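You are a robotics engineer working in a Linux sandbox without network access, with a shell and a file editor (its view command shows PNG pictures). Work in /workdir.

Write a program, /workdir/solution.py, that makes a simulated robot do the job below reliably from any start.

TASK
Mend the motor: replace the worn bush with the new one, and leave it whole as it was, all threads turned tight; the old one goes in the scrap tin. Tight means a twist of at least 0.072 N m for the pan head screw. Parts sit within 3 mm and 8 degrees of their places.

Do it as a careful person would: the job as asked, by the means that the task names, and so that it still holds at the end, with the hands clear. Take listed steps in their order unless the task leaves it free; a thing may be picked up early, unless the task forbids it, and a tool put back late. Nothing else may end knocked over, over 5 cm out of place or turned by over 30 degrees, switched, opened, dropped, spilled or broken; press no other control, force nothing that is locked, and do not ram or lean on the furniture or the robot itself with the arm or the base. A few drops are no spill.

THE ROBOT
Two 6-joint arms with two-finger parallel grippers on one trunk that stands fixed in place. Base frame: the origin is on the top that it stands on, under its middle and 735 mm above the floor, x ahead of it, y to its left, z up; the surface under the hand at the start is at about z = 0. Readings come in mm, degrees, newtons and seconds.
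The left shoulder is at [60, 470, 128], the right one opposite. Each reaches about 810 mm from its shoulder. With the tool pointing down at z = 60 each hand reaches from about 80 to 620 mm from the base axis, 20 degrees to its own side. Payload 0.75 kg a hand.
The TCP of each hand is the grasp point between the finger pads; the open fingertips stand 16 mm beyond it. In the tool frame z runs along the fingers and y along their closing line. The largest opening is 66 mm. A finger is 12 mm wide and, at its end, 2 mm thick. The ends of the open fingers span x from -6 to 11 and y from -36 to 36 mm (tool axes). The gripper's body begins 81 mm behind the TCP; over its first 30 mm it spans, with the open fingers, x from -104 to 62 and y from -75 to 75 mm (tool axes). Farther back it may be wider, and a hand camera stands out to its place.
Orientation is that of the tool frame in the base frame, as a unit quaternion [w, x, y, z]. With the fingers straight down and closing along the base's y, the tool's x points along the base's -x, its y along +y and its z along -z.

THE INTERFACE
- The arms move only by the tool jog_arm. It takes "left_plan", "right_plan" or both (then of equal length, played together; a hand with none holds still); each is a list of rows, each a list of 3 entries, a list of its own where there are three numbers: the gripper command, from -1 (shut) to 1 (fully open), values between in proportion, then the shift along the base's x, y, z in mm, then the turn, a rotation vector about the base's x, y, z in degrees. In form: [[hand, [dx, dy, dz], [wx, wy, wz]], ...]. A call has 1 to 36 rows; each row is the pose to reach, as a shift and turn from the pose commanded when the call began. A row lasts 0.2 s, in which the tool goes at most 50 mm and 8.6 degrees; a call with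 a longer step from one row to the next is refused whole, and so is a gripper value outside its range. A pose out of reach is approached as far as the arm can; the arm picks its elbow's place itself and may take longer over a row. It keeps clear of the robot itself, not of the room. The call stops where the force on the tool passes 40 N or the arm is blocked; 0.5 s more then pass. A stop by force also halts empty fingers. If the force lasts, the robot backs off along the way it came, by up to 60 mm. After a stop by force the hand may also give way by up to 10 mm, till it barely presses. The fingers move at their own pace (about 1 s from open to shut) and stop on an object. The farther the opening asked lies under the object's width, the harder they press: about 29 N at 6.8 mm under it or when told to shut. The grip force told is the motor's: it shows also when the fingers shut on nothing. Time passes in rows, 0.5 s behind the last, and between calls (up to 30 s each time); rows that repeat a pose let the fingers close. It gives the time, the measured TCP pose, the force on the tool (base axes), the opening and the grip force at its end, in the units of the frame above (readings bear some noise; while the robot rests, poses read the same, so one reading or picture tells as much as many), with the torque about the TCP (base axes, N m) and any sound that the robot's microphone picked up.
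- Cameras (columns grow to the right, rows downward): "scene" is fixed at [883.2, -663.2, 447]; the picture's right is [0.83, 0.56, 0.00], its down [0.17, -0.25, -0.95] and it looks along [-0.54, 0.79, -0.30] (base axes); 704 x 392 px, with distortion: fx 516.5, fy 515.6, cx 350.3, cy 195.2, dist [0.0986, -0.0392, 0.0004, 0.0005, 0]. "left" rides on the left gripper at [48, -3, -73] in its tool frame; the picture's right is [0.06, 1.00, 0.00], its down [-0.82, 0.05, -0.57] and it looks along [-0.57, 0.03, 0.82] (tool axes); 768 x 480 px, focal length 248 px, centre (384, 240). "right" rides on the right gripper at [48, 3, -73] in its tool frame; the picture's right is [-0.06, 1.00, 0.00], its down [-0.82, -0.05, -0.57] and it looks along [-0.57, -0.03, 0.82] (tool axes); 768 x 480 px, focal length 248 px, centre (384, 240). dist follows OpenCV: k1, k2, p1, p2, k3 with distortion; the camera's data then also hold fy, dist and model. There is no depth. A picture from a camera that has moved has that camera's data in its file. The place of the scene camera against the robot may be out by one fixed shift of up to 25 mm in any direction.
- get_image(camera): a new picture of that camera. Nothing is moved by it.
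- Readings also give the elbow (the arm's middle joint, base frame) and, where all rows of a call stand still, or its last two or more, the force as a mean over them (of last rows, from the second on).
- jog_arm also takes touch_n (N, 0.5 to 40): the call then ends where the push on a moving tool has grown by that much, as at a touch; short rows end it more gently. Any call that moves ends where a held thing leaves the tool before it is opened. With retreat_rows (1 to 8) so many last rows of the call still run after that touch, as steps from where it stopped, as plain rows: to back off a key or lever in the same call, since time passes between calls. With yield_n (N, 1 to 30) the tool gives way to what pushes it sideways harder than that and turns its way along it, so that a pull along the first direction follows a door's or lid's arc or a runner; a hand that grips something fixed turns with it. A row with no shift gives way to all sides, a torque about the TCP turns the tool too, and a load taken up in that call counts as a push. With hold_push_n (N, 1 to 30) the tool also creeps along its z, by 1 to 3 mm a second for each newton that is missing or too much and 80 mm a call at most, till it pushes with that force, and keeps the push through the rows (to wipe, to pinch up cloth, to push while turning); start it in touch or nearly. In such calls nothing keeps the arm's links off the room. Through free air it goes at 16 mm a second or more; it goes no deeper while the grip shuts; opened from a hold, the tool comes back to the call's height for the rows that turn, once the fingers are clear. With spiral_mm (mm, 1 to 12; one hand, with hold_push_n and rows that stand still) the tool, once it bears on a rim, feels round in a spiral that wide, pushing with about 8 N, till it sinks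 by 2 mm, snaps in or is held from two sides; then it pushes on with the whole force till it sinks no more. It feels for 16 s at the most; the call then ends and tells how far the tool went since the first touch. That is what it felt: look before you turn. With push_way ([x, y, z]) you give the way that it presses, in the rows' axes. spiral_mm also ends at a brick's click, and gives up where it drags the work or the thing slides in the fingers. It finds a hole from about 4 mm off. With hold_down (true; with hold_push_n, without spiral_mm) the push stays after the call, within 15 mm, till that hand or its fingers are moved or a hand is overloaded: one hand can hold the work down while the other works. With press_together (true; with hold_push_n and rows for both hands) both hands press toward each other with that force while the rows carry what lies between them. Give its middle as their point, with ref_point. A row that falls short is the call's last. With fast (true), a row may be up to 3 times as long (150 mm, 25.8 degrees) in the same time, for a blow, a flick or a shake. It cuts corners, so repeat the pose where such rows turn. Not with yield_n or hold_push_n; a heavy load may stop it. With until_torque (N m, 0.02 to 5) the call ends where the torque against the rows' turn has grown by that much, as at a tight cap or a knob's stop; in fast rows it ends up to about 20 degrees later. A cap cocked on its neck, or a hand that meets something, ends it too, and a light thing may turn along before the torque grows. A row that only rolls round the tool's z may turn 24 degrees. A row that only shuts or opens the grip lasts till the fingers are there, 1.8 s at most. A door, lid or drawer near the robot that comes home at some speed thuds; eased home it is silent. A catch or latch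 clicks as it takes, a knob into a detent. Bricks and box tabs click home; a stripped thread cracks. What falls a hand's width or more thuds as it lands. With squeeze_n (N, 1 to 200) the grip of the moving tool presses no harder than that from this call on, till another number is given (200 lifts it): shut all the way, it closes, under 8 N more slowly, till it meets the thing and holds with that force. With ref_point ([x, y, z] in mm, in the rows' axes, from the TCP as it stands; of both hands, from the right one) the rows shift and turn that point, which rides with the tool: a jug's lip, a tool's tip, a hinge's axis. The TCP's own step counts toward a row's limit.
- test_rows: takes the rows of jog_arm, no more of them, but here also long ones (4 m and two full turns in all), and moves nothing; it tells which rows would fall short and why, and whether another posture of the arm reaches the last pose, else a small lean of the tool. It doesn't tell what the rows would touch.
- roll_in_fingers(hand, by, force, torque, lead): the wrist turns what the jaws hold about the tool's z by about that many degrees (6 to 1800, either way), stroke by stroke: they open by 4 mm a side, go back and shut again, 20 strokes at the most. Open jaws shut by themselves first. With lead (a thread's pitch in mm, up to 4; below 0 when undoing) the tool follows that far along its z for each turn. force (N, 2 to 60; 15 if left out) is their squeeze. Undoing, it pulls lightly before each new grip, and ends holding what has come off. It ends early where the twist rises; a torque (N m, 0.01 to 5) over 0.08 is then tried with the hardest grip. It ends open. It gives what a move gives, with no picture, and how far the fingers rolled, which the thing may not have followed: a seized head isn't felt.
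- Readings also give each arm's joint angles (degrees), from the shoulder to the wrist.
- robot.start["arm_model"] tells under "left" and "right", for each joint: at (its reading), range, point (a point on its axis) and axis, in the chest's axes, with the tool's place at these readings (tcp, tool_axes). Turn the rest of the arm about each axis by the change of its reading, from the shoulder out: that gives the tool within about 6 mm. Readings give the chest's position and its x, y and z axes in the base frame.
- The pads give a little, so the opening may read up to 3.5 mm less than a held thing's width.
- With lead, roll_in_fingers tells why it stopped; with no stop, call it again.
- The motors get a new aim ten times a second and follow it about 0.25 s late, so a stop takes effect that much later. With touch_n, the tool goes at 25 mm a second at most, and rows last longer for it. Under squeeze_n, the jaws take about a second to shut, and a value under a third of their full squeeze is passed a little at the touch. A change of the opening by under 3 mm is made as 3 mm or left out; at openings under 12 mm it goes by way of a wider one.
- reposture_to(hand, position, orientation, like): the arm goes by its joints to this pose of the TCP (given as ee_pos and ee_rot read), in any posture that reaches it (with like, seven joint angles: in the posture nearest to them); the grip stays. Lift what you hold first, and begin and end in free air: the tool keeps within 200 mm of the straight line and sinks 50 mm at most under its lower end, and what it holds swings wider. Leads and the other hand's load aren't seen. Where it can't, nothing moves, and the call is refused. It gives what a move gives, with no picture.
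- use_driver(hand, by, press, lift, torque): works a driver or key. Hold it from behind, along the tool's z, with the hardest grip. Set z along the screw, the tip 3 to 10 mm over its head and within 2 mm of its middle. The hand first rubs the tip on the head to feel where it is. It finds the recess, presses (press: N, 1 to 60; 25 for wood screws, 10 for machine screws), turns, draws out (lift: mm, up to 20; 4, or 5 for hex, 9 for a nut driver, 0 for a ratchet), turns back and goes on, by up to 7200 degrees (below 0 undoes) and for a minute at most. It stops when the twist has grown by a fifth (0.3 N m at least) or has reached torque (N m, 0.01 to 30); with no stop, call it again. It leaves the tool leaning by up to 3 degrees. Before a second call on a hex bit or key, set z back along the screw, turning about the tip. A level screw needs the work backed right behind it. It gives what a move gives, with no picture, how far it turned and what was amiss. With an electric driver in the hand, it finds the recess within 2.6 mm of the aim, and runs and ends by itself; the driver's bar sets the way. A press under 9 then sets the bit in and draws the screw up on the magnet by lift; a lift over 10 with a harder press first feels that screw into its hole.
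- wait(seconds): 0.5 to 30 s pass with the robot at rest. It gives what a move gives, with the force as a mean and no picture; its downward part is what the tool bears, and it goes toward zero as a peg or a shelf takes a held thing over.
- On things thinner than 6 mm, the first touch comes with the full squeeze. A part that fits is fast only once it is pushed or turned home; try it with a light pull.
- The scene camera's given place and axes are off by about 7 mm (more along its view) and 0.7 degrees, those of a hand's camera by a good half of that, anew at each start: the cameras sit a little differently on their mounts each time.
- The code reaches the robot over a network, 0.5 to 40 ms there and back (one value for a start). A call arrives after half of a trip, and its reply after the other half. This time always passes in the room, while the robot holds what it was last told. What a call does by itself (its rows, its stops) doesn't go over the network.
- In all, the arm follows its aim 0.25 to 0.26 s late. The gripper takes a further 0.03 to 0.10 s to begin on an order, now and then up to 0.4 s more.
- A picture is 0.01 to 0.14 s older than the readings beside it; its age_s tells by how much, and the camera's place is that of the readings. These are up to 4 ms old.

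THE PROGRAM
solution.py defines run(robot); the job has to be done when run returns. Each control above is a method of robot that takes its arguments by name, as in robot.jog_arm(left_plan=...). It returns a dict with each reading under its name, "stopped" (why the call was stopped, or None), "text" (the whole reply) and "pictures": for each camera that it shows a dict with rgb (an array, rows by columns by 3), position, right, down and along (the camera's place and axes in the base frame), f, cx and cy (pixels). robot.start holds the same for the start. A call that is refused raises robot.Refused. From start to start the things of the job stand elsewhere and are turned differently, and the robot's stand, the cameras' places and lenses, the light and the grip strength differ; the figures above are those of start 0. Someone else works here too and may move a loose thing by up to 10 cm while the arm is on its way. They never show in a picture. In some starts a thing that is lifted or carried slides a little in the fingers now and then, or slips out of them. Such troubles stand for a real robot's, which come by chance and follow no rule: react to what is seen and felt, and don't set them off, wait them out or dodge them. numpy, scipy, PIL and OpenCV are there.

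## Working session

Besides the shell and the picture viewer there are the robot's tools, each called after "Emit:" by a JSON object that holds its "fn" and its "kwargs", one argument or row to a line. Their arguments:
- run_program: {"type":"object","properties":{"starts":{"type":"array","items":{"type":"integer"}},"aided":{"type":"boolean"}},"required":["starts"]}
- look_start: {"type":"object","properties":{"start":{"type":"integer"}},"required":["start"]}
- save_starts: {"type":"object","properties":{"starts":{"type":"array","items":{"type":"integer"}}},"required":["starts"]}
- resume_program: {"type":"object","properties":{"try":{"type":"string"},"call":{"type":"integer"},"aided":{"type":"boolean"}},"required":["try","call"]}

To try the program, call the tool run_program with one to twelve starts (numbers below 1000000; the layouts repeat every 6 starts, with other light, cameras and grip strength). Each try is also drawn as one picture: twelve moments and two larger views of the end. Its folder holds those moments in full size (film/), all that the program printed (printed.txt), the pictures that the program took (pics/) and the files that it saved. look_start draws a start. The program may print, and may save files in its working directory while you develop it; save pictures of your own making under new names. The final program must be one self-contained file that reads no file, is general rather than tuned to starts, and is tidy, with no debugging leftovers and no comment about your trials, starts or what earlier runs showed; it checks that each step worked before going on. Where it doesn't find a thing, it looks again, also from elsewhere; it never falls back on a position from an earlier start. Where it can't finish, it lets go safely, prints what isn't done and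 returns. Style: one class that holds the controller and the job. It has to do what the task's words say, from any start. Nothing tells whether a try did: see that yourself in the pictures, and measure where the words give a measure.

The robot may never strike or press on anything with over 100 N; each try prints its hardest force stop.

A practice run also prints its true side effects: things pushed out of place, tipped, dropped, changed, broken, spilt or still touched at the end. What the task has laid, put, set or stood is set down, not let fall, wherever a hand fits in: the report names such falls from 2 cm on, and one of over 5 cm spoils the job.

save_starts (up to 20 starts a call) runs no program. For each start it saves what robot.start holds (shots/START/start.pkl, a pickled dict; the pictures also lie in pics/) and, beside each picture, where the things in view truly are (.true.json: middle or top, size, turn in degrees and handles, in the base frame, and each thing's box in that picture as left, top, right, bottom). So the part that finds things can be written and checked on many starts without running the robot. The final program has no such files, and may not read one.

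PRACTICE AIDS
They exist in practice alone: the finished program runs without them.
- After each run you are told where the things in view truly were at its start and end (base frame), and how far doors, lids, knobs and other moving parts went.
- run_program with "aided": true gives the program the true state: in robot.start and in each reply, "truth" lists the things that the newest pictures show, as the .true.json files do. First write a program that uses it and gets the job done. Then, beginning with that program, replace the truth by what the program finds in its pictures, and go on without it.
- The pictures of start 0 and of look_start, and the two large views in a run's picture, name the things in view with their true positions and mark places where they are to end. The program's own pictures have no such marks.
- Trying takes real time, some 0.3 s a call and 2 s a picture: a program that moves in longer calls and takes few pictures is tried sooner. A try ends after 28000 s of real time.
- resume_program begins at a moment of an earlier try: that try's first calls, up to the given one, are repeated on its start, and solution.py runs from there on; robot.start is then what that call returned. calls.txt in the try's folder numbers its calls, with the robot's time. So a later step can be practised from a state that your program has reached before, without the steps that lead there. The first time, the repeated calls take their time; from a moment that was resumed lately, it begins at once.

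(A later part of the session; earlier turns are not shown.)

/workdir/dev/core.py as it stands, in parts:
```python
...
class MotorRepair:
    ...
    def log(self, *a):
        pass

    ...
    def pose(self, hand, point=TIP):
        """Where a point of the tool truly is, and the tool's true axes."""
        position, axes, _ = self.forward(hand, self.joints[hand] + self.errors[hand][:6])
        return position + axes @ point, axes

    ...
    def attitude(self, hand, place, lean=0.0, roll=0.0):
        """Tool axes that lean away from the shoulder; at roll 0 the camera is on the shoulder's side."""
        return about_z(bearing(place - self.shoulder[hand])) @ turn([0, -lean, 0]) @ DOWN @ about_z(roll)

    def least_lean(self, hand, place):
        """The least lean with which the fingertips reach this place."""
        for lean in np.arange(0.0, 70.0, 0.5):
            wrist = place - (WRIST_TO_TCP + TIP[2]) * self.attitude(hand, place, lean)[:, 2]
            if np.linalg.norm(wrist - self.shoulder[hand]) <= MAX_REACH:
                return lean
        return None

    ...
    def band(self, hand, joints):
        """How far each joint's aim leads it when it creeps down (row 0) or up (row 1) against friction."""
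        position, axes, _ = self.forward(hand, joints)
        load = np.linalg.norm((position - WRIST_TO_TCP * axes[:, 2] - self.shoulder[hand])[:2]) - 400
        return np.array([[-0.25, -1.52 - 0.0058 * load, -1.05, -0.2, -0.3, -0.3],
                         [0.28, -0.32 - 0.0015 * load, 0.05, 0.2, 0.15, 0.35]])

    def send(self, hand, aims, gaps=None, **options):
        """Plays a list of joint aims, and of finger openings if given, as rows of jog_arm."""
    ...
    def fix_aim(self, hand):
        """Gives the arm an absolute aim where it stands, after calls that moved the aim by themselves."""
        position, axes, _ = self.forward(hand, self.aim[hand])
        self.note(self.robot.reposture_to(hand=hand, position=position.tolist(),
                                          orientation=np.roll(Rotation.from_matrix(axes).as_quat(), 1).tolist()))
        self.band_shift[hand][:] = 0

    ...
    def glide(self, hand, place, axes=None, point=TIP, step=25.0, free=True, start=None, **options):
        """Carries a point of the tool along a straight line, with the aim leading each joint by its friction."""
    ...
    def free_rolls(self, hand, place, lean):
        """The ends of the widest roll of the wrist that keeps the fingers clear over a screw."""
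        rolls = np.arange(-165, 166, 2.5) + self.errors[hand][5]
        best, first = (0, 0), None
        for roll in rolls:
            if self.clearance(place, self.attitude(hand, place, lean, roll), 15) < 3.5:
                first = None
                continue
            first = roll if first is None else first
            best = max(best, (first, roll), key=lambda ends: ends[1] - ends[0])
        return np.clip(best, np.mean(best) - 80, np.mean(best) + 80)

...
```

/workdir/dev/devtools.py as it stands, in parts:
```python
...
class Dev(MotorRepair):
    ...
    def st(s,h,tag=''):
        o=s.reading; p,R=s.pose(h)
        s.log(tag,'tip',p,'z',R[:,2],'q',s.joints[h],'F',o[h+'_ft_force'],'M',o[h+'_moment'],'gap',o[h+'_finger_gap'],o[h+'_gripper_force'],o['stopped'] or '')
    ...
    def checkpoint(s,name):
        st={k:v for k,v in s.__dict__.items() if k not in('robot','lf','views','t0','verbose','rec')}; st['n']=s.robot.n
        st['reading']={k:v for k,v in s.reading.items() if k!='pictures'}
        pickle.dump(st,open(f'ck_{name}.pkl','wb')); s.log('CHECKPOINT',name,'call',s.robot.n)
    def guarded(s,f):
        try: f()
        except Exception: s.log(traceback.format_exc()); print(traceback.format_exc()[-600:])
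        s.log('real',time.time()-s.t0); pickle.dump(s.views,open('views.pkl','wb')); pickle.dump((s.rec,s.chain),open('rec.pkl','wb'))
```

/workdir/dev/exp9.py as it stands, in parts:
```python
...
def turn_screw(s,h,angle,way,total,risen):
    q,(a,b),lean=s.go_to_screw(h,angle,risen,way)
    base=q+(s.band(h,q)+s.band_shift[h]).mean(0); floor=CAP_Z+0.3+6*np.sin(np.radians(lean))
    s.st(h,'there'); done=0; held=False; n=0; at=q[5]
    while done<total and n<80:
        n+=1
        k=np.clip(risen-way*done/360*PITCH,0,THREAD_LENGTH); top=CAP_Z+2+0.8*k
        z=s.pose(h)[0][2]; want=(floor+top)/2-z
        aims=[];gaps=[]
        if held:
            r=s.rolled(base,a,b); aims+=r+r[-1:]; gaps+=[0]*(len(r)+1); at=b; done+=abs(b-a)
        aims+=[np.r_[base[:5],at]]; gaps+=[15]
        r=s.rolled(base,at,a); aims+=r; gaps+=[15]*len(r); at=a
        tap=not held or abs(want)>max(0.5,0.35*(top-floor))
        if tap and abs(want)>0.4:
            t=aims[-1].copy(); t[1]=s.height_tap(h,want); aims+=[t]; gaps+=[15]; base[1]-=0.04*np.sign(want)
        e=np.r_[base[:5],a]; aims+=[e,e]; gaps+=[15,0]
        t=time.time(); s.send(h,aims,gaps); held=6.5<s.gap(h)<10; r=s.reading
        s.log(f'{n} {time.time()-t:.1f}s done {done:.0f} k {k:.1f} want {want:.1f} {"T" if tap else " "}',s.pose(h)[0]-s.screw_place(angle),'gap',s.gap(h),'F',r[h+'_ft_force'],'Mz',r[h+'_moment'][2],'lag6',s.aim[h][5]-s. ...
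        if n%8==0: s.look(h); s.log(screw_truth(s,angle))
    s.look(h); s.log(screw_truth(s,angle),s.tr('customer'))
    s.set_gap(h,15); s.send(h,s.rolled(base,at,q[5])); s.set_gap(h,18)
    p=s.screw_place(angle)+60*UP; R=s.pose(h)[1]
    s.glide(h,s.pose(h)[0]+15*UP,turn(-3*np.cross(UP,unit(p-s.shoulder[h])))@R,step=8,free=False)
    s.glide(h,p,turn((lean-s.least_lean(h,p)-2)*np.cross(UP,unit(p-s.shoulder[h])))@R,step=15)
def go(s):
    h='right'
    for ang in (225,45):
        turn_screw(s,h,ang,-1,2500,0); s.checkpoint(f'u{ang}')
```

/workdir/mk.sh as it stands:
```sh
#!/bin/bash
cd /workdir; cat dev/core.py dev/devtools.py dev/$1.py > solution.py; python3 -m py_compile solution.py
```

```bash
cd /workdir && ./L 170
```

```text
[23 33s] settled 1 [-0.07 -0.5   0.36  0.11 -0.34 -0.17]
[24 34s] screw 225 [401.44 -72.33 115.  ] 0.0 [-76.66  83.34]
[24 34s] there tip [402.36 -71.81 117.78] z [ 0.  0. -1.] q [49.27 36.29 53.93 -1.08 89.74 -3.78] F [5.2, 5.2, 1.1] M [-0.01, 0.04, 0.07] gap 17.8 0.0 
[25 36s] 1 1.5s done 0 k 0.0 want -1.6 T [-1.76  0.52  1.2 ] gap 7.6 F [-1.3, -1.9, 0.2] Mz 0.03 lag6 -0.08
[26 41s] 2 4.3s done 160 k 0.0 want -0.0   [-2.01  0.75  2.68] gap 7.4 F [-1.9, -1.6, -0.1] Mz 0.05 lag6 0.34
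[27 46s] 3 4.4s done 320 k 0.4 want -1.4 T [-1.06  0.5   1.19] gap 7.8 F [0.9, 1.4, 4.3] Mz 0.07 lag6 0.14
[28 51s] 4 4.8s done 480 k 0.7 want 0.2   [-2.38  0.63  2.79] gap 7.4 F [-2.0, -1.1, 0.2] Mz -0.03 lag6 0.43
[29 56s] 5 4.6s done 640 k 1.1 want -1.2 T [-1.37 -0.23  2.09] gap 7.4 F [2.7, 3.7, 4.6] Mz 0.04 lag6 0.41
[30 61s] 6 4.4s done 800 k 1.4 want -0.4   [-1.36 -0.32  2.59] gap 7.4 F [-1.6, -2.4, 0.5] Mz 0.05 lag6 0.2
[31 66s] 7 4.4s done 960 k 1.8 want -0.7   [-2.59  0.86  3.09] gap 7.4 F [-1.3, -0.9, 0.6] Mz 0.05 lag6 0.11
[32 71s] 8 3.8s done 1120 k 2.1 want -1.1   [-2.14  0.62  3.56] gap 7.8 F [-0.1, 0.1, 1.9] Mz 0.03 lag6 0.33
[33 71s] [([404.0, -75.0, 112.0], 147.0, 0)]
[34 76s] 9 3.6s done 1280 k 2.5 want -1.4 T [-2.3   0.71  2.75] gap 7.8 F [-3.8, -4.4, -1.0] Mz 0.06 lag6 0.43
[35 81s] 10 3.6s done 1440 k 2.8 want -0.5   [-2.61  1.05  3.02] gap 7.9 F [-1.3, -0.8, 0.5] Mz 0.02 lag6 0.33
[36 86s] 11 3.6s done 1600 k 3.2 want -0.6   [-2.28  0.66  3.41] gap 7.8 F [-0.1, -0.1, 2.2] Mz 0.03 lag6 0.21
[37 91s] 12 3.9s done 1760 k 3.6 want -0.8   [-2.04  0.62  2.45] gap 8.0 F [-1.9, -1.5, 0.1] Mz 0.02 lag6 0.22
[38 96s] 13 3.7s done 1920 k 3.9 want 0.3   [-1.8   0.49  3.48] gap 7.8 F [2.1, 2.3, 5.1] Mz 0.06 lag6 0.23
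[39 101s] 14 3.5s done 2080 k 4.3 want -0.6   [-2.76  1.16  3.18] gap 7.9 F [0.1, -0.3, 0.9] Mz 0.03 lag6 0.31
[40 106s] 15 3.6s done 2240 k 4.6 want -0.2   [-2.33  1.44  3.06] gap 7.9 F [0.1, 0.8, 0.4] Mz 0.03 lag6 0.21
[41 110s] 16 3.3s done 2400 k 5.0 want 0.1   [-1.16 -0.26  2.89] gap 8.0 F [-1.0, -0.6, 0.0] Mz 0.02 lag6 0.45
[42 110s] [([404.0, -75.0, 115.0], -33.0, 0)]
[43 115s] 17 3.5s done 2560 k 5.0 want 0.3   [-1.74 -0.02  2.87] gap 7.8 F [-1.3, -0.9, -0.1] Mz 0.04 lag6 0.43
[44 115s] [([404.0, -76.0, 115.0], 120.0, 1)] [('er motor', [415.0, -50.0, 87.0], 90.0, 0)]
[49 121s] CHECKPOINT u225 call 49
[52 129s] settled 0 [-0.41  1.11  0.61  0.2  -0.16  0.27]
[53 130s] screw 45 [451.95 -21.02 115.  ] 9.0 [142.09 172.09]
[53 130s] there tip [451.43 -23.18 116.26] z [ 0.1   0.11 -0.99] q [ 48.78  49.78  30.05  -1.22  91.87 150.1 ] F [-5.4, -7.1, 0.6] M [0.07, -0.01, -0.02] gap 17.9 0.3 
[54 132s] 1 1.6s done 0 k 0.0 want 0.4 T [0.31 0.12 2.82] gap 7.6 F [4.6, 5.1, 4.8] Mz 0.07 lag6 0.15
[55 135s] 2 3.1s done 30 k 0.0 want -1.2 T [-1.58 -1.93  1.77] gap 7.4 F [-5.0, -6.5, -0.5] Mz 0.04 lag6 0.37
[56 138s] 3 2.6s done 60 k 0.1 want -0.1   [-1.54 -0.14  5.93] gap 0.0 F [-3.6, -3.9, -0.6] Mz 0.04 lag6 0.46
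[57 140s] 4 1.5s done 60 k 0.1 want -4.3 T [-0.05  0.25  1.08] gap 7.9 F [5.1, 5.9, 3.1] Mz 0.06 lag6 0.22
[58 143s] 5 2.8s done 90 k 0.1 want 0.6 T [-1.11 -0.5   2.49] gap 7.4 F [-0.6, -0.3, 0.7] Mz 0.04 lag6 0.54
[59 146s] 6 3.1s done 120 k 0.2 want -0.8 T [-0.93  0.43  5.09] gap 0.0 F [2.1, 1.4, 2.1] Mz 0.03 lag6 0.25
[60 148s] 7 1.1s done 120 k 0.3 want -3.4 T [-1.29 -0.61  7.21] gap 0.0 F [-5.9, -5.4, -1.9] Mz 0.03 lag6 0.27
[61 150s] 8 1.3s done 120 k 0.3 want -5.5 T [-0.53 -0.6   2.7 ] gap 7.4 F [-3.5, -2.9, 0.2] Mz -0.03 lag6 0.13
[62 150s] [([455.0, -24.0, 110.0], -164.0, 0)]
[63 153s] 9 2.6s done 150 k 0.3 want -1.0 T [-0.14  0.09  2.54] gap 7.4 F [4.9, 4.3, 4.6] Mz 0.03 lag6 0.05
[64 156s] 10 2.7s done 180 k 0.3 want -0.8 T [-2.35  2.85  4.94] gap 0.0 F [3.6, 4.2, 5.3] Mz 0.09 lag6 0.25
[65 158s] 11 1.6s done 180 k 0.4 want -3.2 T [-0.32 -0.    1.02] gap 7.8 F [-3.4, -2.3, 0.3] Mz 0.03 lag6 0.27
[66 161s] 12 3.3s done 210 k 0.4 want 0.8 T [-0.96 -0.42  1.68] gap 7.6 F [-3.7, -5.0, -0.1] Mz 0.06 lag6 0.26
[67 164s] 13 3.2s done 240 k 0.5 want 0.1   [-0.22 -0.93  1.69] gap 7.7 F [-4.8, -5.5, 0.2] Mz 0.0 lag6 0.24
[68 167s] 14 3.0s done 270 k 0.5 want 0.1   [-0.96 -1.14  1.09] gap 7.9 F [-2.9, -3.7, -0.2] Mz 0.04 lag6 0.53
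[69 170s] 15 2.5s done 300 k 0.6 want 0.8 T [-1.03  0.94  6.11] gap 0.0 F [-2.0, -2.4, -0.6] Mz 0.05 lag6 0.35
[70 172s] 16 1.3s done 300 k 0.7 want -4.2 T [-0.62 -0.45  1.22] gap 7.9 F [-1.0, -1.7, 1.0] Mz 0.09 lag6 0.14
[71 172s] [([455.0, -24.0, 111.0], 11.0, 0)]
[72 175s] 17 2.8s done 330 k 0.7 want 0.7 T [0.68 1.47 4.84] gap 0.0 F [0.5, 0.7, 1.4] Mz 0.01 lag6 0.24
[73 177s] 18 2.2s done 330 k 0.7 want -2.9 T [1.03 1.65 0.85] gap 7.9 F [3.0, 3.5, 2.3] Mz 0.03 lag6 0.23
[74 180s] 19 3.4s done 360 k 0.7 want 1.1 T [0.9  0.96 2.5 ] gap 7.4 F [5.7, 5.4, 4.7] Mz 0.05 lag6 0.57
[75 183s] 20 3.0s done 390 k 0.8 want -0.6 T [-0.25 -0.21  0.89] gap 7.8 F [4.1, 5.8, 4.4] Mz 0.04 lag6 0.15
[76 186s] 21 3.3s done 420 k 0.9 want 1.1 T [-0.33 -0.87  1.17] gap 7.7 F [-1.8, -1.4, 0.1] Mz 0.05 lag6 0.24
[77 189s] 22 2.6s done 450 k 0.9 want 0.8 T [-2.07  2.8   5.67] gap 0.0 F [-1.0, -0.9, 1.2] Mz 0.01 lag6 0.43
[78 191s] 23 2.3s done 450 k 1.0 want -3.6 T [-2.29  2.75  5.71] gap 0.0 F [0.6, -0.2, 1.4] Mz 0.05 lag6 0.15
[79 193s] 24 1.4s done 450 k 1.0 want -3.7 T [-1.85  2.58  5.64] gap 0.0 F [3.0, 2.7, 4.3] Mz 0.06 lag6 0.13
[80 193s] [([456.0, -23.0, 111.0], 148.0, 0)]
[81 196s] 25 2.1s done 450 k 1.0 want -3.6 T [-1.34  2.89  5.63] gap 0.0 F [-0.1, 0.8, 3.0] Mz 0.03 lag6 0.04
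[82 198s] 26 2.1s done 450 k 1.0 want -3.6 T [-0.22  0.09  0.91] gap 8.0 F [-0.8, -0.4, -0.2] Mz 0.02 lag6 0.05
[83 200s] 27 3.5s done 480 k 1.0 want 1.1 T [-0.69 -0.75  3.32] gap 7.4 F [-5.3, -5.7, -0.8] Mz 0.05 lag6 0.23
[84 204s] 28 3.8s done 510 k 1.1 want -1.3 T [-0.26  0.27  1.33] gap 7.7 F [4.2, 4.6, 4.8] Mz 0.08 lag6 0.26
[85 207s] 29 3.6s done 540 k 1.1 want 0.7 T [0.02 0.51 1.03] gap 7.9 F [-2.4, -2.5, 0.6] Mz 0.03 lag6 0.35
[86 210s] 30 2.9s done 570 k 1.2 want 1.1 T [-0.56  0.14  5.83] gap 0.0 F [-5.3, -5.7, -0.6] Mz 0.02 lag6 0.34
[87 212s] 31 1.6s done 570 k 1.3 want -3.7 T [-0.34  0.54  0.82] gap 7.9 F [4.3, 4.8, 5.1] Mz 0.08 lag6 0.26
[88 214s] 32 3.8s done 600 k 1.3 want 1.3 T [-0.38  0.14  0.91] gap 7.9 F [-1.9, -0.9, 0.3] Mz 0.07 lag6 0.14
[89 214s] [([456.0, -23.0, 111.0], -80.0, 0)]
[90 217s] 33 2.7s done 630 k 1.3 want 1.2 T [-0.86  0.55  7.21] gap 0.0 F [-5.2, -6.8, -1.0] Mz 0.05 lag6 0.06
[91 220s] 34 1.8s done 630 k 1.4 want -5.0 T [-0.49  0.47  1.02] gap 7.9 F [4.7, 5.6, 3.6] Mz -0.01 lag6 0.04
[92 222s] 35 3.5s done 660 k 1.4 want 1.2 T [-0.26 -0.5   3.41] gap 7.4 F [4.1, 5.5, 5.8] Mz 0.05 lag6 0.34
[93 225s] 36 3.2s done 690 k 1.5 want -1.2 T [-0.82 -0.3   5.92] gap 0.0 F [2.8, 4.0, 7.3] Mz 0.05 lag6 0.42
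[94 227s] 37 2.0s done 690 k 1.5 want -3.7 T [-0.81 -1.24  4.08] gap 7.6 F [-3.5, -4.1, 0.2] Mz 0.02 lag6 0.35
[95 230s] 38 3.6s done 720 k 1.5 want -1.9 T [0.22 0.36 3.54] gap 7.4 F [1.4, 1.6, 2.1] Mz 0.05 lag6 0.42
[96 234s] 39 4.0s done 750 k 1.6 want -1.3 T [-0.08  0.36  0.9 ] gap 7.9 F [4.1, 5.6, 4.6] Mz 0.03 lag6 0.43
[97 236s] 40 3.6s done 780 k 1.7 want 1.4 T [-0.08 -0.44  4.14] gap 7.4 F [0.0, -0.6, 1.7] Mz 0.0 lag6 0.15
[98 236s] [([456.0, -23.0, 112.0], 104.0, 0)]
[99 239s] 41 3.3s done 810 k 1.7 want -1.8 T [0.17 0.12 1.04] gap 8.0 F [4.6, 4.1, 3.7] Mz 0.0 lag6 0.34
[100 242s] 42 4.0s done 840 k 1.8 want 1.3 T [-0.39 -0.98  1.4 ] gap 7.9 F [-1.9, -2.3, 1.0] Mz 0.05 lag6 0.35
[101 245s] 43 2.9s done 870 k 1.9 want 1.0 T [-0.6   0.44  6.92] gap 0.0 F [-2.2, -2.0, -1.0] Mz 0.05 lag6 0.33
[102 247s] 44 1.4s done 870 k 1.9 want -4.5 T [-0.47 -0.84  1.32] gap 7.9 F [-4.9, -5.4, -0.5] Mz 0.01 lag6 0.24
[103 250s] 45 4.2s done 900 k 1.9 want 1.1 T [ 0.22 -0.1   1.62] gap 8.0 F [3.4, 4.7, 4.7] Mz 0.06 lag6 0.14
[104 253s] 46 3.9s done 930 k 2.0 want 0.8   [ 0.05 -0.02  1.11] gap 7.9 F [-0.9, -2.2, 0.6] Mz 0.01 lag6 0.35
[105 255s] 47 3.7s done 960 k 2.1 want 1.3 T [-0.   -0.24  2.99] gap 7.6 F [-3.7, -4.2, -0.8] Mz 0.03 lag6 0.13
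[106 258s] 48 3.7s done 990 k 2.1 want -0.5   [-0.1  -0.24  1.73] gap 8.0 F [-4.7, -6.1, 0.0] Mz 0.06 lag6 0.35
[107 258s] [([456.0, -24.0, 112.0], -38.0, 0)]
[108 261s] 49 3.4s done 1020 k 2.2 want 0.8   [-0.14  0.07  3.24] gap 7.7 F [-4.1, -4.4, -0.9] Mz 0.02 lag6 0.45
[109 264s] 50 3.2s done 1050 k 2.3 want -0.7   [-0.    0.23  1.  ] gap 7.8 F [4.1, 5.1, 4.1] Mz 0.05 lag6 0.15
[110 267s] 51 2.8s done 1080 k 2.3 want 1.6 T [-0.11 -0.66  0.8 ] gap 8.0 F [5.1, 5.8, 5.2] Mz 0.03 lag6 0.43
[111 270s] 52 2.7s done 1110 k 2.4 want 1.8 T [-1.35  1.4   7.93] gap 0.0 F [-5.6, -5.2, -1.5] Mz 0.01 lag6 0.16
[112 272s] 53 2.5s done 1110 k 2.5 want -5.3 T [0.59 0.5  1.06] gap 7.8 F [5.0, 7.2, 3.1] Mz 0.03 lag6 0.14
[113 275s] 54 2.4s done 1140 k 2.5 want 1.5 T [-0.45  1.24  8.34] gap 0.0 F [-3.3, -3.3, -0.1] Mz -0.03 lag6 0.14
[114 277s] 55 1.4s done 1140 k 2.5 want -5.7 T [0.59 0.63 0.91] gap 7.8 F [3.5, 4.1, 4.7] Mz 0.05 lag6 0.13
[115 280s] 56 3.2s done 1170 k 2.5 want 1.7 T [-0.46 -0.68  1.78] gap 7.9 F [-4.2, -4.9, -0.4] Mz 0.02 lag6 0.23
[116 280s] [([456.0, -24.0, 113.0], 154.0, 0)]
[117 283s] 57 2.7s done 1200 k 2.6 want 0.9   [0.21 0.32 4.94] gap 7.4 F [0.0, 0.4, 0.5] Mz -0.01 lag6 0.42
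[118 286s] 58 2.8s done 1230 k 2.7 want -2.3 T [-0.31 -0.25  1.41] gap 7.9 F [3.3, 5.0, 5.2] Mz 0.01 lag6 0.34
[119 289s] 59 3.1s done 1260 k 2.7 want 1.3 T [ 0.08 -0.31  2.92] gap 7.9 F [1.4, 0.8, 0.0] Mz 0.04 lag6 0.35
[120 292s] 60 2.8s done 1290 k 2.8 want -0.2   [-0.74 -0.8   7.35] gap 0.0 F [-4.9, -6.3, -2.0] Mz 0.05 lag6 0.14
[121 294s] 61 1.9s done 1290 k 2.9 want -4.6 T [-0.07 -0.72  1.  ] gap 7.8 F [4.0, 3.4, 4.6] Mz -0.04 lag6 0.14
[122 297s] 62 2.9s done 1320 k 2.9 want 1.8 T [-0.19  0.36  8.05] gap 0.0 F [-2.4, -2.0, 0.4] Mz 0.07 lag6 0.34
[123 299s] 63 1.6s done 1320 k 2.9 want -5.3 T [-0.95  2.02  7.77] gap 0.0 F [-5.8, -5.0, -1.2] Mz 0.06 lag6 0.13
[124 301s] 64 1.9s done 1320 k 2.9 want -5.0 T [1.05 1.77 1.13] gap 7.9 F [4.6, 4.7, 2.3] Mz 0.01 lag6 0.06
[125 301s] [([456.0, -23.0, 113.0], -49.0, 0)]
[126 303s] 65 3.1s done 1350 k 2.9 want 1.7 T [-0.23 -0.19  2.81] gap 7.8 F [-2.1, -3.5, -0.6] Mz 0.03 lag6 0.23
[127 306s] 66 2.5s done 1380 k 3.0 want 0.0   [-0.4  -0.7   2.56] gap 7.9 F [-4.4, -5.7, -0.2] Mz 0.03 lag6 0.25
[128 309s] 67 3.8s done 1410 k 3.1 want 0.3   [-0.2  -0.43  0.87] gap 7.9 F [4.2, 4.1, 4.1] Mz 0.05 lag6 0.23
[129 312s] 68 3.1s done 1440 k 3.1 want 2.0 T [-0.29  0.16  9.03] gap 0.0 F [1.8, 0.1, 1.1] Mz 0.06 lag6 0.05
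[130 314s] 69 1.7s done 1440 k 3.2 want -6.1 T [ 0.07 -0.62  1.04] gap 7.9 F [4.6, 5.9, 5.1] Mz 0.03 lag6 0.05
[131 317s] 70 3.0s done 1470 k 3.2 want 1.9 T [0.39 0.08 4.44] gap 7.6 F [0.3, -0.3, 0.9] Mz 0.07 lag6 0.24
[132 320s] 71 3.1s done 1500 k 3.3 want -1.5 T [-0.1  -0.49  1.  ] gap 7.9 F [-3.7, -3.3, 1.1] Mz 0.02 lag6 0.27
[133 322s] 72 2.8s done 1530 k 3.3 want 2.0 T [-0.32 -0.79  5.01] gap 7.4 F [-1.9, -2.7, -0.1] Mz 0.04 lag6 0.25
[134 322s] [([456.0, -24.0, 113.0], 163.0, 0)]
[135 325s] 73 2.2s done 1560 k 3.4 want -2.0 T [-0.24 -0.73  5.44] gap 7.3 F [-5.7, -6.5, 0.1] Mz 0.02 lag6 0.24
[136 328s] 74 2.3s done 1590 k 3.5 want -2.4 T [-0.3  -0.35  2.61] gap 8.0 F [-5.0, -4.7, -0.6] Mz 0.01 lag6 0.15
[137 331s] 75 2.7s done 1620 k 3.5 want 0.4   [-0.05 -0.01  5.73] gap 7.4 F [2.2, 2.7, 4.5] Mz 0.07 lag6 0.35
[138 334s] 76 3.3s done 1650 k 3.6 want -2.7 T [-0.04  0.08  0.98] gap 7.8 F [1.4, 2.1, 0.7] Mz 0.03 lag6 0.41
[139 338s] 77 2.9s done 1680 k 3.7 want 2.1 T [-0.15 -0.07  6.22] gap 7.8 F [-5.4, -5.8, -0.2] Mz 0.06 lag6 0.24
[140 341s] 78 3.0s done 1710 k 3.7 want -3.1 T [-0.41 -0.64  1.18] gap 7.8 F [1.2, -0.5, 0.2] Mz 0.08 lag6 0.23
[141 343s] 79 2.7s done 1740 k 3.8 want 2.0 T [-0.49 -0.58  4.71] gap 7.6 F [-5.8, -5.0, 0.7] Mz 0.03 lag6 0.36
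[142 346s] 80 2.5s done 1770 k 3.9 want -1.5 T [0.37 0.7  3.72] gap 8.0 F [-2.4, -2.5, 0.1] Mz 0.03 lag6 0.13
[143 346s] [([456.0, -23.0, 114.0], 53.0, 0)]
[144 346s] [([456.0, -23.0, 114.0], 53.0, 0)] [('er motor', [416.0, -50.0, 87.0], 91.0, 0)]
[149 352s] CHECKPOINT u45 call 149
[149 352s] real 302.55
```

```bash
cd /workdir
cat > dev/exp10.py <<'EOF'

def run(robot):
    s=Dev(robot,'/workdir/runs/007_start0/ck_cal.pkl'); s.guarded(lambda: go(s))
def go(s):
    h='right'; E=np.eye(6)
    p=s.motor[:3]+[0,0,70]; R=s.attitude(h,p,s.least_lean(h,p),0); s.glide(h,p,R)
    q0=s.joints[h].copy(); base=q0+s.band(h,q0).mean(0); s.log(q0)
    def rep(tag):
        r=s.reading; s.log(tag,s.joints[h]-q0,'z',s.pose(h)[0][2],'F',r[h+'_ft_force'])
    for i in range(2): s.send(h,[base]*2); rep('static')
    for i in range(6): s.send(h,[base+E[5]*0.01*(i%2+1)]*2); rep('tiny')
    for i in range(8): s.send(h,[base+E[5]*10*(-1)**i]*3); rep('roll')
    for i in range(8): s.aim[h]=base+E[5]*10*(-1)**i; s.fix_aim(h); rep('repos')
    for i in range(4): s.send(h,[s.aim[h]]*2,[66-10*(i%2+1)]*2); rep('grip')
    for i in range(4): s.send(h,[base+E[5]*10*(-1)**i]*8); rep('roll long')
    s.log(s.robot.test_rows(right_plan=[[0,[3*k,3*k,0],[0,0,0]] for k in range(1,5)])['text'])
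EOF
./mk.sh exp10
```

```text
(no output)
```

Emit:
{"fn": "resume_program", "kwargs": {
  "try": "007_start0",
  "call": 19
}}

```text
start 0: the program ran to its end; ended at 66 s after 34 calls; force stops 0; side effects: none; picture: runs/018_start0/film.png
truly, at the start (base frame, mm): new bush middle [480.0, 100.0, 22.0], turned 90.0 degrees; vented end cap middle [430.0, -50.0, 104.0], turned 90.0 degrees; pan head screw middle [405.0, -75.0, 110.0], turned 90.0 degrees; pan head screw middle [455.0, -75.0, 110.0], turned 90.0 degrees; pan head screw middle [455.0, -25.0, 110.0], turned 90.0 degrees; scrap tin top [390.0, 250.0, 16.0], turned 90.0 degrees; motor leaflet middle [170.0, -113.0, 133.0], turned 88.0 degrees; customer motor middle [415.0, -50.0, 87.0], turned 90.0 degrees; motor service board middle [460.0, -50.0, 19.0], turned 90.0 degrees; scrap tin middle [390.0, 250.0, 23.0], turned 90.0 degrees; service screwdriver middle [560.0, 240.0, 27.0], turned -90.0 degrees
truly, at the end (base frame, mm): new bush middle [480.0, 100.0, 22.0], turned 90.0 degrees; oil slinger middle [430.0, -50.0, 114.0], turned 90.0 degrees; vented end cap middle [430.0, -50.0, 104.0], turned 90.0 degrees; bush retainer middle [430.0, -50.0, 95.0], turned 90.0 degrees; pan head screw middle [405.0, -25.0, 110.0], turned 90.0 degrees; pan head screw middle [405.0, -75.0, 110.0], turned 90.0 degrees; pan head screw middle [455.0, -75.0, 110.0], turned 90.0 degrees; pan head screw middle [455.0, -25.0, 110.0], turned 90.0 degrees; scrap tin top [390.0, 250.0, 16.0], turned 90.0 degrees; customer motor middle [415.0, -50.0, 87.0], turned 90.0 degrees; motor service board middle [460.0, -50.0, 19.0], turned 90.0 degrees; scrap tin middle [390.0, 250.0, 23.0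], turned 90.0 degrees; motor leaflet middle [170.0, -113.0, 133.0], turned 88.0 degrees; service screwdriver middle [560.0, 240.0, 27.0], turned -90.0 degrees
```

```bash
cd /workdir && ./L 400
```

```text
[20 29s] [ 49.11  43.7   28.03  -1.19 101.63  -7.27]
[21 30s] static [ 0.01  0.23 -1.25 -0.01  0.8  -0.  ] z 188.02 F [-1.2, 0.0, 0.5]
[22 30s] static [ 0.02  0.23 -1.25 -0.01  0.79 -0.  ] z 188.02 F [0.3, 0.4, -0.6]
[23 31s] tiny [ 0.02  0.24 -1.26 -0.01  0.78 -0.  ] z 188.01 F [-0.4, -0.1, -0.4]
[24 32s] tiny [ 0.01  0.25 -1.1   0.01  0.48 -0.  ] z 187.19 F [2.6, 3.3, 1.4]
[25 33s] tiny [ 0.01  0.21 -1.    0.01  0.41 -0.  ] z 187.07 F [3.4, 3.4, 2.0]
[26 34s] tiny [ 0.01  0.21 -1.    0.01  0.42  0.  ] z 187.07 F [2.0, 3.8, 1.7]
[27 35s] tiny [ 0.01  0.21 -0.99  0.01  0.42 -0.  ] z 186.98 F [2.5, 3.3, 1.4]
[28 36s] tiny [ 0.01  0.22 -0.98  0.01  0.42 -0.  ] z 186.89 F [3.4, 3.5, 1.5]
[29 37s] roll [ 0.01  0.22 -0.72 -0.09  0.56  9.67] z 185.36 F [-2.7, -4.2, -2.1]
[30 38s] roll [ 0.    0.2  -0.52 -0.1  -0.01 -9.74] z 184.76 F [3.6, 3.8, 2.0]
[31 39s] roll [ 0.01  0.19 -0.42  0.01  0.1   9.39] z 184.24 F [1.3, 1.7, -0.3]
[32 40s] roll [-0.01  0.18 -0.13 -0.   -0.01 -9.43] z 182.84 F [1.6, 3.5, 0.7]
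[33 42s] roll [ 0.01  0.16  0.19 -0.07  0.03  9.57] z 181.29 F [0.8, 2.2, 0.2]
[34 43s] roll [ 0.02  0.15 -0.13  0.    0.32 -9.61] z 182.99 F [-3.0, -3.6, -1.6]
[35 44s] roll [ 0.01  0.16 -0.73  0.08  0.5   9.68] z 186.05 F [-0.9, -1.7, -0.8]
[36 45s] roll [ 0.    0.15  0.02  0.07 -0.2  -9.43] z 182.4 F [4.6, 5.8, 1.9]
[37 46s] repos [-0.01  0.12  0.41  0.1  -0.49  9.54] z 180.65 F [5.8, 6.1, 2.3]
[38 47s] repos [ 0.02  0.12 -0.49 -0.01  0.51 -9.62] z 185.06 F [-3.5, -3.5, -2.3]
[39 48s] repos [ 0.01  0.11 -0.9  -0.01  0.51  9.48] z 187.45 F [2.6, 2.9, 2.5]
[40 49s] repos [-0.01  0.07  0.49 -0.02 -0.48 -9.52] z 180.8 F [4.8, 6.0, 1.8]
[41 50s] repos [-0.01  0.1   0.19 -0.    0.1   9.27] z 181.82 F [-0.4, 0.2, -1.3]
[42 51s] repos [ 0.01  0.08 -0.02 -0.    0.3  -9.33] z 183.11 F [-3.2, -3.8, -1.6]
[43 52s] repos [ 0.    0.09 -0.7   0.09  0.33  9.57] z 186.66 F [2.2, 2.5, 1.8]
[44 53s] repos [-0.    0.11 -0.44 -0.01  0.25 -9.52] z 185.06 F [3.8, 3.0, 0.8]
[45 54s] grip [ 0.01  0.09  0.27  0.01 -0.32 -9.76] z 181.71 F [5.3, 4.9, 2.3]
[46 55s] grip [ 0.    0.05  0.28 -0.01 -0.09 -9.76] z 181.9 F [0.3, 0.2, -1.0]
[47 56s] grip [ 0.01  0.07 -0.7  -0.02  0.64 -9.74] z 186.73 F [-3.4, -4.0, -2.6]
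[48 57s] grip [ 0.01  0.07 -0.7   0.    0.22 -9.73] z 186.88 F [3.0, 2.0, 1.7]
[49 59s] roll long [ 0.01  0.07 -0.21 -0.01  0.21  9.78] z 184.24 F [-2.6, -3.2, -1.7]
[50 61s] roll long [ 0.01  0.09 -0.4  -0.02  0.41 -9.72] z 184.96 F [0.4, 1.2, -0.1]
[51 64s] roll long [ 0.02  0.    0.34  0.02 -0.33  9.57] z 182.16 F [4.4, 5.6, 2.7]
[52 66s] roll long [ 0.04  0.01 -0.5  -0.09  0.5  -9.83] z 186.24 F [-3.7, -5.2, -1.8]
[53 66s] right hand would fall short: row 3, 4 (row 3: the arm is stretched; short by 6.0 mm and 0.0 degrees; no clear posture reaches the last pose from here; it does with the tool turned by [27.0, -12.0, 2.0] degrees about the base axes)
[53 66s] real 12.74
```

```bash
cd /workdir
python3 - <<'EOF'
p='/workdir/dev/core.py'; s=open(p).read()
s=s.replace("rolls = np.arange(-165, 166, 2.5) + self.errors[hand][5]","rolls = np.arange(-170, 171, 2.5) + self.errors[hand][5]")
s=s.replace("self.attitude(hand, place, lean, roll), 15) < 3.5:","self.attitude(hand, place, lean, roll), 14) < (3.5 if lean < 5 else 0.9):")
open(p,'w').write(s)
p='/workdir/dev/exp9.py'; s=open(p).read()
s=s.replace("007_start0/ck_cal","017_start0/ck_u225")
s=s.replace("want=(floor+top)/2-z","want=floor+0.35*(top-floor)-z")
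s=s.replace("tap=not held or abs(want)>max(0.5,0.35*(top-floor))","tap=(not held and want<0) or z>floor+0.8*(top-floor) or (way>0 and z<floor+0.3)")
s=s.replace("    s.st(h,'there');","    base[1]+=0.15*(lean>5); G=14\n    s.st(h,'there');").replace("[15]","[G]").replace("[15,0]","[G,0]")
s=s.replace("'F',r[h+'_ft_force'],","").replace("if n%8==0","if n%10==0")
s=s.replace("""    for ang in (225,45):
        turn_screw(s,h,ang,-1,2500,0); s.checkpoint(f'u{ang}')""","""    for ang in (45,315,135):
        turn_screw(s,h,ang,-1,2550,0); s.checkpoint(f'u{ang}')
    turn_screw(s,h,225,1,3000,5); s.checkpoint('t225')""")
open(p,'w').write(s)
EOF
./mk.sh exp9
```

```text
(no output)
```

Emit:
{"fn": "resume_program", "kwargs": {
  "try": "017_start0",
  "call": 49,
  "aided": true
}}

```text
start 0: the program ran to its end; ended at 304 s after 100 calls; force stops 0; side effects: mo screw3 is still touched; picture: runs/019_start0/film.png
truly, at the start (base frame, mm): new bush middle [480.0, 100.0, 22.0], turned 90.0 degrees; vented end cap middle [430.0, -50.0, 104.0], turned 90.0 degrees; pan head screw middle [405.0, -75.0, 110.0], turned 90.0 degrees; pan head screw middle [455.0, -75.0, 110.0], turned 90.0 degrees; pan head screw middle [455.0, -25.0, 110.0], turned 90.0 degrees; scrap tin top [390.0, 250.0, 16.0], turned 90.0 degrees; motor leaflet middle [170.0, -113.0, 133.0], turned 88.0 degrees; customer motor middle [415.0, -50.0, 87.0], turned 90.0 degrees; motor service board middle [460.0, -50.0, 19.0], turned 90.0 degrees; scrap tin middle [390.0, 250.0, 23.0], turned 90.0 degrees; service screwdriver middle [560.0, 240.0, 27.0], turned -90.0 degrees
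truly, at the end (base frame, mm): new bush middle [480.0, 100.0, 22.0], turned 90.0 degrees; vented end cap middle [430.0, -50.0, 104.0], turned 90.0 degrees; pan head screw middle [405.0, -25.0, 110.0], turned 91.0 degrees; pan head screw middle [405.0, -75.0, 115.0], turned 149.0 degrees; pan head screw middle [456.0, -75.0, 110.0], turned 91.0 degrees; pan head screw middle [456.0, -24.0, 111.0], turned 4.0 degrees; scrap tin top [390.0, 250.0, 16.0], turned 90.0 degrees; customer motor middle [415.0, -50.0, 87.0], turned 90.0 degrees; motor service board middle [460.0, -50.0, 19.0], turned 90.0 degrees; scrap tin middle [390.0, 250.0, 23.0], turned 90.0 degrees; service screwdriver middle [560.0, 240.0, 27.0], turned -90.0 degrees; motor leaflet middle [170.0, -113.0, 133.0], turned 88.0 degrees; swing gear board middle [428.0, -107.0, -261.0], turned 90.0 degrees
ng
                                                        ~~~~~~~~~~~~^^^^^^^^^^^^^^^^^^^^
  File "solution.py", line 202, in send
    reply = self.note(self.robot.jog_arm(**{hand + "_plan": rows}, **options))
                      ~~~~~~~~~~~~~~~~~~^^^^^^^^^^^^^^^^^^^^^^^^^^^^^^^^^^^^^
  File "solution.py", line 487, in g
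    o=f(**kw); s.n+=1
    return self._answer()
           ~~~~~~~~~~~~^^
Refused: row 1 steps farther than a row can; nothing moved
```

```bash
cd /workdir && ./L 130 | sed 's/^\[[0-9]* //'
```

```text
131s] settled 3 [-0.    0.71 -2.09 -0.29  0.08  0.11]
133s] screw 45 [451.95 -21.02 115.  ] 9.0 [122.09 177.09]
133s] there tip [453.65 -19.47 116.7 ] z [ 0.11  0.12 -0.99] q [ 48.84  50.14  29.38  -1.17  91.21 142.5 ] F [-3.6, -5.6, 1.9]
135s] 1 1.9s done 0 k 0.0 want -0.2 T [-0.22 -0.65  1.17] gap 7.8 Mz -0.04 lag6 0.25
138s] 2 3.4s done 55 k 0.0 want 0.3   [-1.27  0.05  5.61] gap 0.0 Mz 0.05 lag6 0.41
140s] 3 1.5s done 55 k 0.1 want -4.1 T [-0.29 -0.41  0.97] gap 7.7 Mz 0.0 lag6 0.14
144s] 4 3.9s done 110 k 0.1 want 0.6   [0.57 0.82 5.12] gap 0.0 Mz 0.05 lag6 0.42
146s] 5 2.5s done 110 k 0.2 want -3.5 T [-0.07  0.07  0.81] gap 7.9 Mz 0.04 lag6 0.23
149s] 6 4.3s done 165 k 0.2 want 0.8   [0.08 0.3  0.8 ] gap 7.8 Mz 0.01 lag6 0.14
152s] 7 3.9s done 220 k 0.4 want 0.8   [-1.03 -1.22  5.48] gap 0.0 Mz 0.08 lag6 0.15
155s] 8 1.9s done 220 k 0.5 want -3.8 T [-0.31 -0.16  1.03] gap 7.9 Mz 0.02 lag6 0.14
158s] 9 4.9s done 275 k 0.5 want 0.6   [0.48 0.26 4.37] gap 7.4 Mz 0.03 lag6 0.34
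161s] 10 4.5s done 330 k 0.6 want -2.7 T [0.08 0.34 0.87] gap 7.8 Mz 0.05 lag6 0.13
161s] [([456.0, -24.0, 111.0], -150.0, 0)]
165s] 11 4.4s done 385 k 0.7 want 0.8   [-0.12 -0.77  3.52] gap 7.4 Mz 0.08 lag6 0.33
168s] 12 4.6s done 440 k 0.9 want -1.8 T [ 0.27 -0.85  5.83] gap 0.0 Mz 0.03 lag6 0.46
170s] 13 2.2s done 440 k 1.0 want -4.1 T [ 0.62 -0.23  5.91] gap 0.0 Mz 0.05 lag6 0.22
172s] 14 2.6s done 440 k 1.0 want -4.1 T [-0.62  0.25  6.23] gap 0.0 Mz 0.03 lag6 0.23
174s] 15 2.2s done 440 k 1.0 want -4.4 T [ 1.01 -0.1   5.95] gap 0.0 Mz 0.05 lag6 0.22
176s] 16 2.4s done 440 k 1.0 want -4.2 T [0.33 0.42 5.92] gap 0.0 Mz 0.03 lag6 0.24
178s] 17 2.4s done 440 k 1.0 want -4.1 T [-0.07  0.61  5.94] gap 0.0 Mz 0.02 lag6 0.14
180s] 18 2.7s done 440 k 1.0 want -4.2 T [0.57 1.08 6.17] gap 0.0 Mz -0.01 lag6 0.15
182s] 19 2.4s done 440 k 1.0 want -4.4 T [0.9  0.29 5.95] gap 0.0 Mz -0.03 lag6 0.13
184s] 20 2.5s done 440 k 1.0 want -4.2 T [ 3.   -0.64  5.67] gap 0.0 Mz 0.03 lag6 0.14
184s] [([457.0, -25.0, 111.0], -38.0, 0)]
186s] 21 2.7s done 440 k 1.0 want -3.9 T [ 5.7  -1.    5.59] gap 0.0 Mz 0.02 lag6 0.14
188s] 22 3.1s done 440 k 1.0 want -3.8 T [4.02 0.7  3.24] gap 3.5 Mz 0.01 lag6 0.14
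190s] 23 2.6s done 440 k 1.0 want -1.5 T [3.91 0.64 3.38] gap 3.8 Mz 0.04 lag6 0.13
192s] 24 2.7s done 440 k 1.0 want -1.6 T [3.74 0.34 3.66] gap 3.5 Mz 0.04 lag6 0.15
194s] 25 2.5s done 440 k 1.0 want -1.9 T [3.57 0.25 3.65] gap 3.5 Mz 0.01 lag6 0.14
196s] 26 2.7s done 440 k 1.0 want -1.9 T [3.52 0.27 3.55] gap 3.6 Mz 0.01 lag6 0.03
198s] 27 3.1s done 440 k 1.0 want -1.8 T [3.73 0.21 3.64] gap 3.6 Mz 0.04 lag6 -0.04
200s] 28 2.7s done 440 k 1.0 want -1.9 T [3.68 0.19 3.56] gap 3.6 Mz 0.03 lag6 -0.03
202s] 29 2.6s done 440 k 1.0 want -1.8 T [ 3.52 -0.11  3.78] gap 3.6 Mz -0.06 lag6 -0.06
204s] 30 2.9s done 440 k 1.0 want -2.0 T [ 3.57 -0.01  3.68] gap 3.6 Mz 0.01 lag6 -0.05
204s] [([456.0, -25.0, 111.0], -25.0, 0)]
206s] 31 2.5s done 440 k 1.0 want -1.9 T [ 3.54 -0.09  3.54] gap 3.6 Mz 0.02 lag6 -0.06
208s] 32 2.4s done 440 k 1.0 want -1.8 T [ 3.47 -0.03  3.61] gap 3.6 Mz 0.04 lag6 -0.06
210s] 33 2.4s done 440 k 1.0 want -1.8 T [ 3.4  -0.    3.54] gap 3.6 Mz 0.0 lag6 -0.05
212s] 34 2.4s done 440 k 1.0 want -1.8 T [3.44 0.   3.54] gap 3.7 Mz -0.02 lag6 -0.06
213s] 35 2.2s done 440 k 1.0 want -1.8 T [3.49 0.08 3.55] gap 3.6 Mz 0.02 lag6 0.02
215s] 36 2.4s done 440 k 1.0 want -1.8 T [3.43 0.01 3.56] gap 3.6 Mz 0.01 lag6 0.04
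218s] 37 2.8s done 440 k 1.0 want -1.8 T [3.45 0.05 3.55] gap 3.7 Mz 0.02 lag6 0.04
220s] 38 2.3s done 440 k 1.0 want -1.8 T [3.56 0.14 3.55] gap 3.6 Mz -0.02 lag6 0.05
222s] 39 2.3s done 440 k 1.0 want -1.8 T [ 3.32 -0.02  3.56] gap 3.6 Mz 0.02 lag6 0.03
223s] 40 2.1s done 440 k 1.0 want -1.8 T [3.36 0.04 3.65] gap 3.6 Mz 0.05 lag6 0.02
223s] [([456.0, -25.0, 111.0], -25.0, 0)]
225s] 41 2.2s done 440 k 1.0 want -1.9 T [3.31 0.04 3.57] gap 3.6 Mz -0.01 lag6 0.05
227s] 42 2.5s done 440 k 1.0 want -1.8 T [3.34 0.   3.56] gap 3.6 Mz 0.01 lag6 0.03
229s] 43 2.4s done 440 k 1.0 want -1.8 T [3.26 0.01 3.54] gap 3.6 Mz 0.01 lag6 0.03
231s] 44 2.3s done 440 k 1.0 want -1.8 T [3.23 0.04 3.53] gap 3.6 Mz 0.04 lag6 0.05
233s] 45 2.3s done 440 k 1.0 want -1.8 T [ 2.96 -0.03  3.64] gap 3.7 Mz -0.03 lag6 -0.06
235s] 46 2.5s done 440 k 1.0 want -1.9 T [3.03 0.14 3.64] gap 3.7 Mz 0.07 lag6 -0.05
237s] 47 2.2s done 440 k 1.0 want -1.9 T [ 2.95 -0.05  3.63] gap 3.6 Mz 0.02 lag6 -0.06
239s] 48 2.4s done 440 k 1.0 want -1.9 T [2.92 0.05 3.63] gap 3.7 Mz 0.0 lag6 -0.03
241s] 49 2.4s done 440 k 1.0 want -1.9 T [2.93 0.04 3.67] gap 3.7 Mz 0.03 lag6 -0.05
243s] 50 2.2s done 440 k 1.0 want -1.9 T [2.96 0.02 3.67] gap 3.6 Mz 0.01 lag6 -0.05
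243s] [([456.0, -25.0, 111.0], -24.0, 0)]
245s] 51 2.4s done 440 k 1.0 want -1.9 T [2.98 0.06 3.64] gap 3.6 Mz 0.05 lag6 -0.07
247s] 52 2.6s done 440 k 1.0 want -1.9 T [2.95 0.22 3.66] gap 3.7 Mz 0.01 lag6 -0.05
249s] 53 2.7s done 440 k 1.0 want -1.9 T [2.98 0.22 3.64] gap 3.7 Mz 0.0 lag6 -0.05
251s] 54 2.4s done 440 k 1.0 want -1.9 T [3.03 0.24 3.64] gap 3.6 Mz 0.02 lag6 -0.07
253s] 55 2.3s done 440 k 1.0 want -1.9 T [2.94 0.26 3.66] gap 3.7 Mz 0.02 lag6 -0.04
255s] 56 2.8s done 440 k 1.0 want -1.9 T [2.92 0.2  3.6 ] gap 3.7 Mz 0.02 lag6 0.05
256s] 57 2.4s done 440 k 1.0 want -1.8 T [2.94 0.15 3.58] gap 3.7 Mz 0.01 lag6 0.05
259s] 58 2.8s done 440 k 1.0 want -1.8 T [2.85 0.25 3.53] gap 3.7 Mz 0.0 lag6 -0.05
261s] 59 2.7s done 440 k 1.0 want -1.8 T [2.83 0.14 3.56] gap 3.7 Mz 0.02 lag6 -0.03
263s] 60 2.4s done 440 k 1.0 want -1.8 T [2.87 0.27 3.63] gap 3.7 Mz 0.06 lag6 -0.05
263s] [([456.0, -25.0, 111.0], -24.0, 0)]
265s] 61 2.6s done 440 k 1.0 want -1.9 T [2.81 0.13 3.56] gap 3.7 Mz 0.01 lag6 -0.03
267s] 62 2.7s done 440 k 1.0 want -1.8 T [2.84 0.25 3.57] gap 3.7 Mz 0.0 lag6 -0.05
269s] 63 2.6s done 440 k 1.0 want -1.8 T [2.82 0.25 3.63] gap 3.7 Mz 0.01 lag6 -0.06
270s] 64 2.4s done 440 k 1.0 want -1.9 T [3.01 0.42 3.54] gap 3.7 Mz 0.04 lag6 -0.05
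272s] 65 2.6s done 440 k 1.0 want -1.8 T [3.   0.55 3.68] gap 3.7 Mz 0.0 lag6 -0.06
274s] 66 2.3s done 440 k 1.0 want -1.9 T [3.   0.51 3.66] gap 3.7 Mz 0.04 lag6 -0.05
276s] 67 2.7s done 440 k 1.0 want -1.9 T [2.93 0.43 3.65] gap 3.7 Mz 0.0 lag6 -0.05
278s] 68 2.6s done 440 k 1.0 want -1.9 T [2.93 0.51 3.67] gap 3.7 Mz 0.05 lag6 -0.05
281s] 69 2.9s done 440 k 1.0 want -1.9 T [3.05 0.68 3.38] gap 3.7 Mz 0.0 lag6 0.03
283s] 70 2.6s done 440 k 1.0 want -1.6 T [3.32 0.93 3.45] gap 3.6 Mz 0.08 lag6 0.06
283s] [([456.0, -24.0, 111.0], -23.0, 0)]
284s] 71 2.5s done 440 k 1.0 want -1.7 T [3.1  0.76 3.41] gap 3.7 Mz 0.04 lag6 0.05
286s] 72 2.5s done 440 k 1.0 want -1.6 T [3.07 0.77 3.36] gap 3.7 Mz -0.02 lag6 0.04
288s] 73 2.4s done 440 k 1.0 want -1.6 T [3.09 0.81 3.38] gap 3.7 Mz 0.04 lag6 0.03
290s] 74 2.3s done 440 k 1.0 want -1.6 T [2.97 0.69 3.41] gap 3.7 Mz -0.01 lag6 0.05
292s] 75 2.5s done 440 k 1.0 want -1.6 T [2.91 0.67 3.38] gap 3.7 Mz -0.01 lag6 0.03
294s] 76 2.8s done 440 k 1.0 want -1.6 T [2.91 0.59 3.36] gap 3.7 Mz 0.05 lag6 0.06
296s] 77 2.7s done 440 k 1.0 want -1.6 T [2.99 0.64 3.38] gap 3.7 Mz 0.02 lag6 0.05
298s] 78 2.6s done 440 k 1.0 want -1.6 T [3.   0.69 3.4 ] gap 3.7 Mz 0.03 lag6 0.01
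300s] 79 2.9s done 440 k 1.0 want -1.6 T [3.05 0.72 3.38] gap 3.7 Mz 0.04 lag6 0.02
302s] 80 2.6s done 440 k 1.0 want -1.6 T [2.95 0.66 3.39] gap 3.7 Mz -0.04 lag6 0.03
302s] [([456.0, -24.0, 111.0], -24.0, 0)]
302s] [([456.0, -24.0, 111.0], -24.0, 0)] [('er motor', [415.0, -50.0, 87.0], 90.0, 0)]
304s] Traceback (most recent call last):
  File "solution.py", line 521, in guarded
    try: f()
         ~^^
  File "solution.py", line 526, in <lambda>
    s=Dev(robot,'/workdir/runs/017_start0/ck_u225.pkl'); s.guarded(lambda: go(s))
                                                                           ~~^^^
  File "solution.py", line 559, in go
    turn_screw(s,h,ang,-1,2550,0); s.checkpoint(f'u{ang}')
    ~~~~~~~~~~^^^^^^^^^^^^^^^^^^^
  File "solution.py", line 554, in turn_screw
    s.glide(h,s.pose(h)[0]+15*UP,turn(-3*np.cross(UP,unit(p-s.shoulder[h])))@R,step=8,free=False)
    ~~~~~~~^^^^^^^^^^^^^^^^^^^^^^^^^^^^^^^^^^^^^^^^^^^^^^^^^^^^^^^^^^^^^^^^^^^^^^^^^^^^^^^^^^^^^^
  File "solution.py", line 255, in glide
    done = self.send(hand, aims, **options)
  File "solution.py", line 502, in send
    q0=s.joints[hand].copy(); a0=s.aim[hand].copy(); ok=super().send(hand,aims,gaps,**o); r=s.reading
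                                                        ~~~~~~~~~~~~^^^^^^^^^^^^^^^^^^^^
  File "solution.py", line 202, in send
    reply = self.note(self.robot.jog_arm(**{hand + "_plan": rows}, **options))
                      ~~~~~~~~~~~~~~~~~~^^^^^^^^^^^^^^^^^^^^^^^^^^^^^^^^^^^^^
  File "solution.py", line 487, in g
    o=f(**kw); s.n+=1
    return self._answer()
           ~~~~~~~~~~~~^^
Refused: row 1 steps farther than a row can; nothing moved

304s] real 225.99
```

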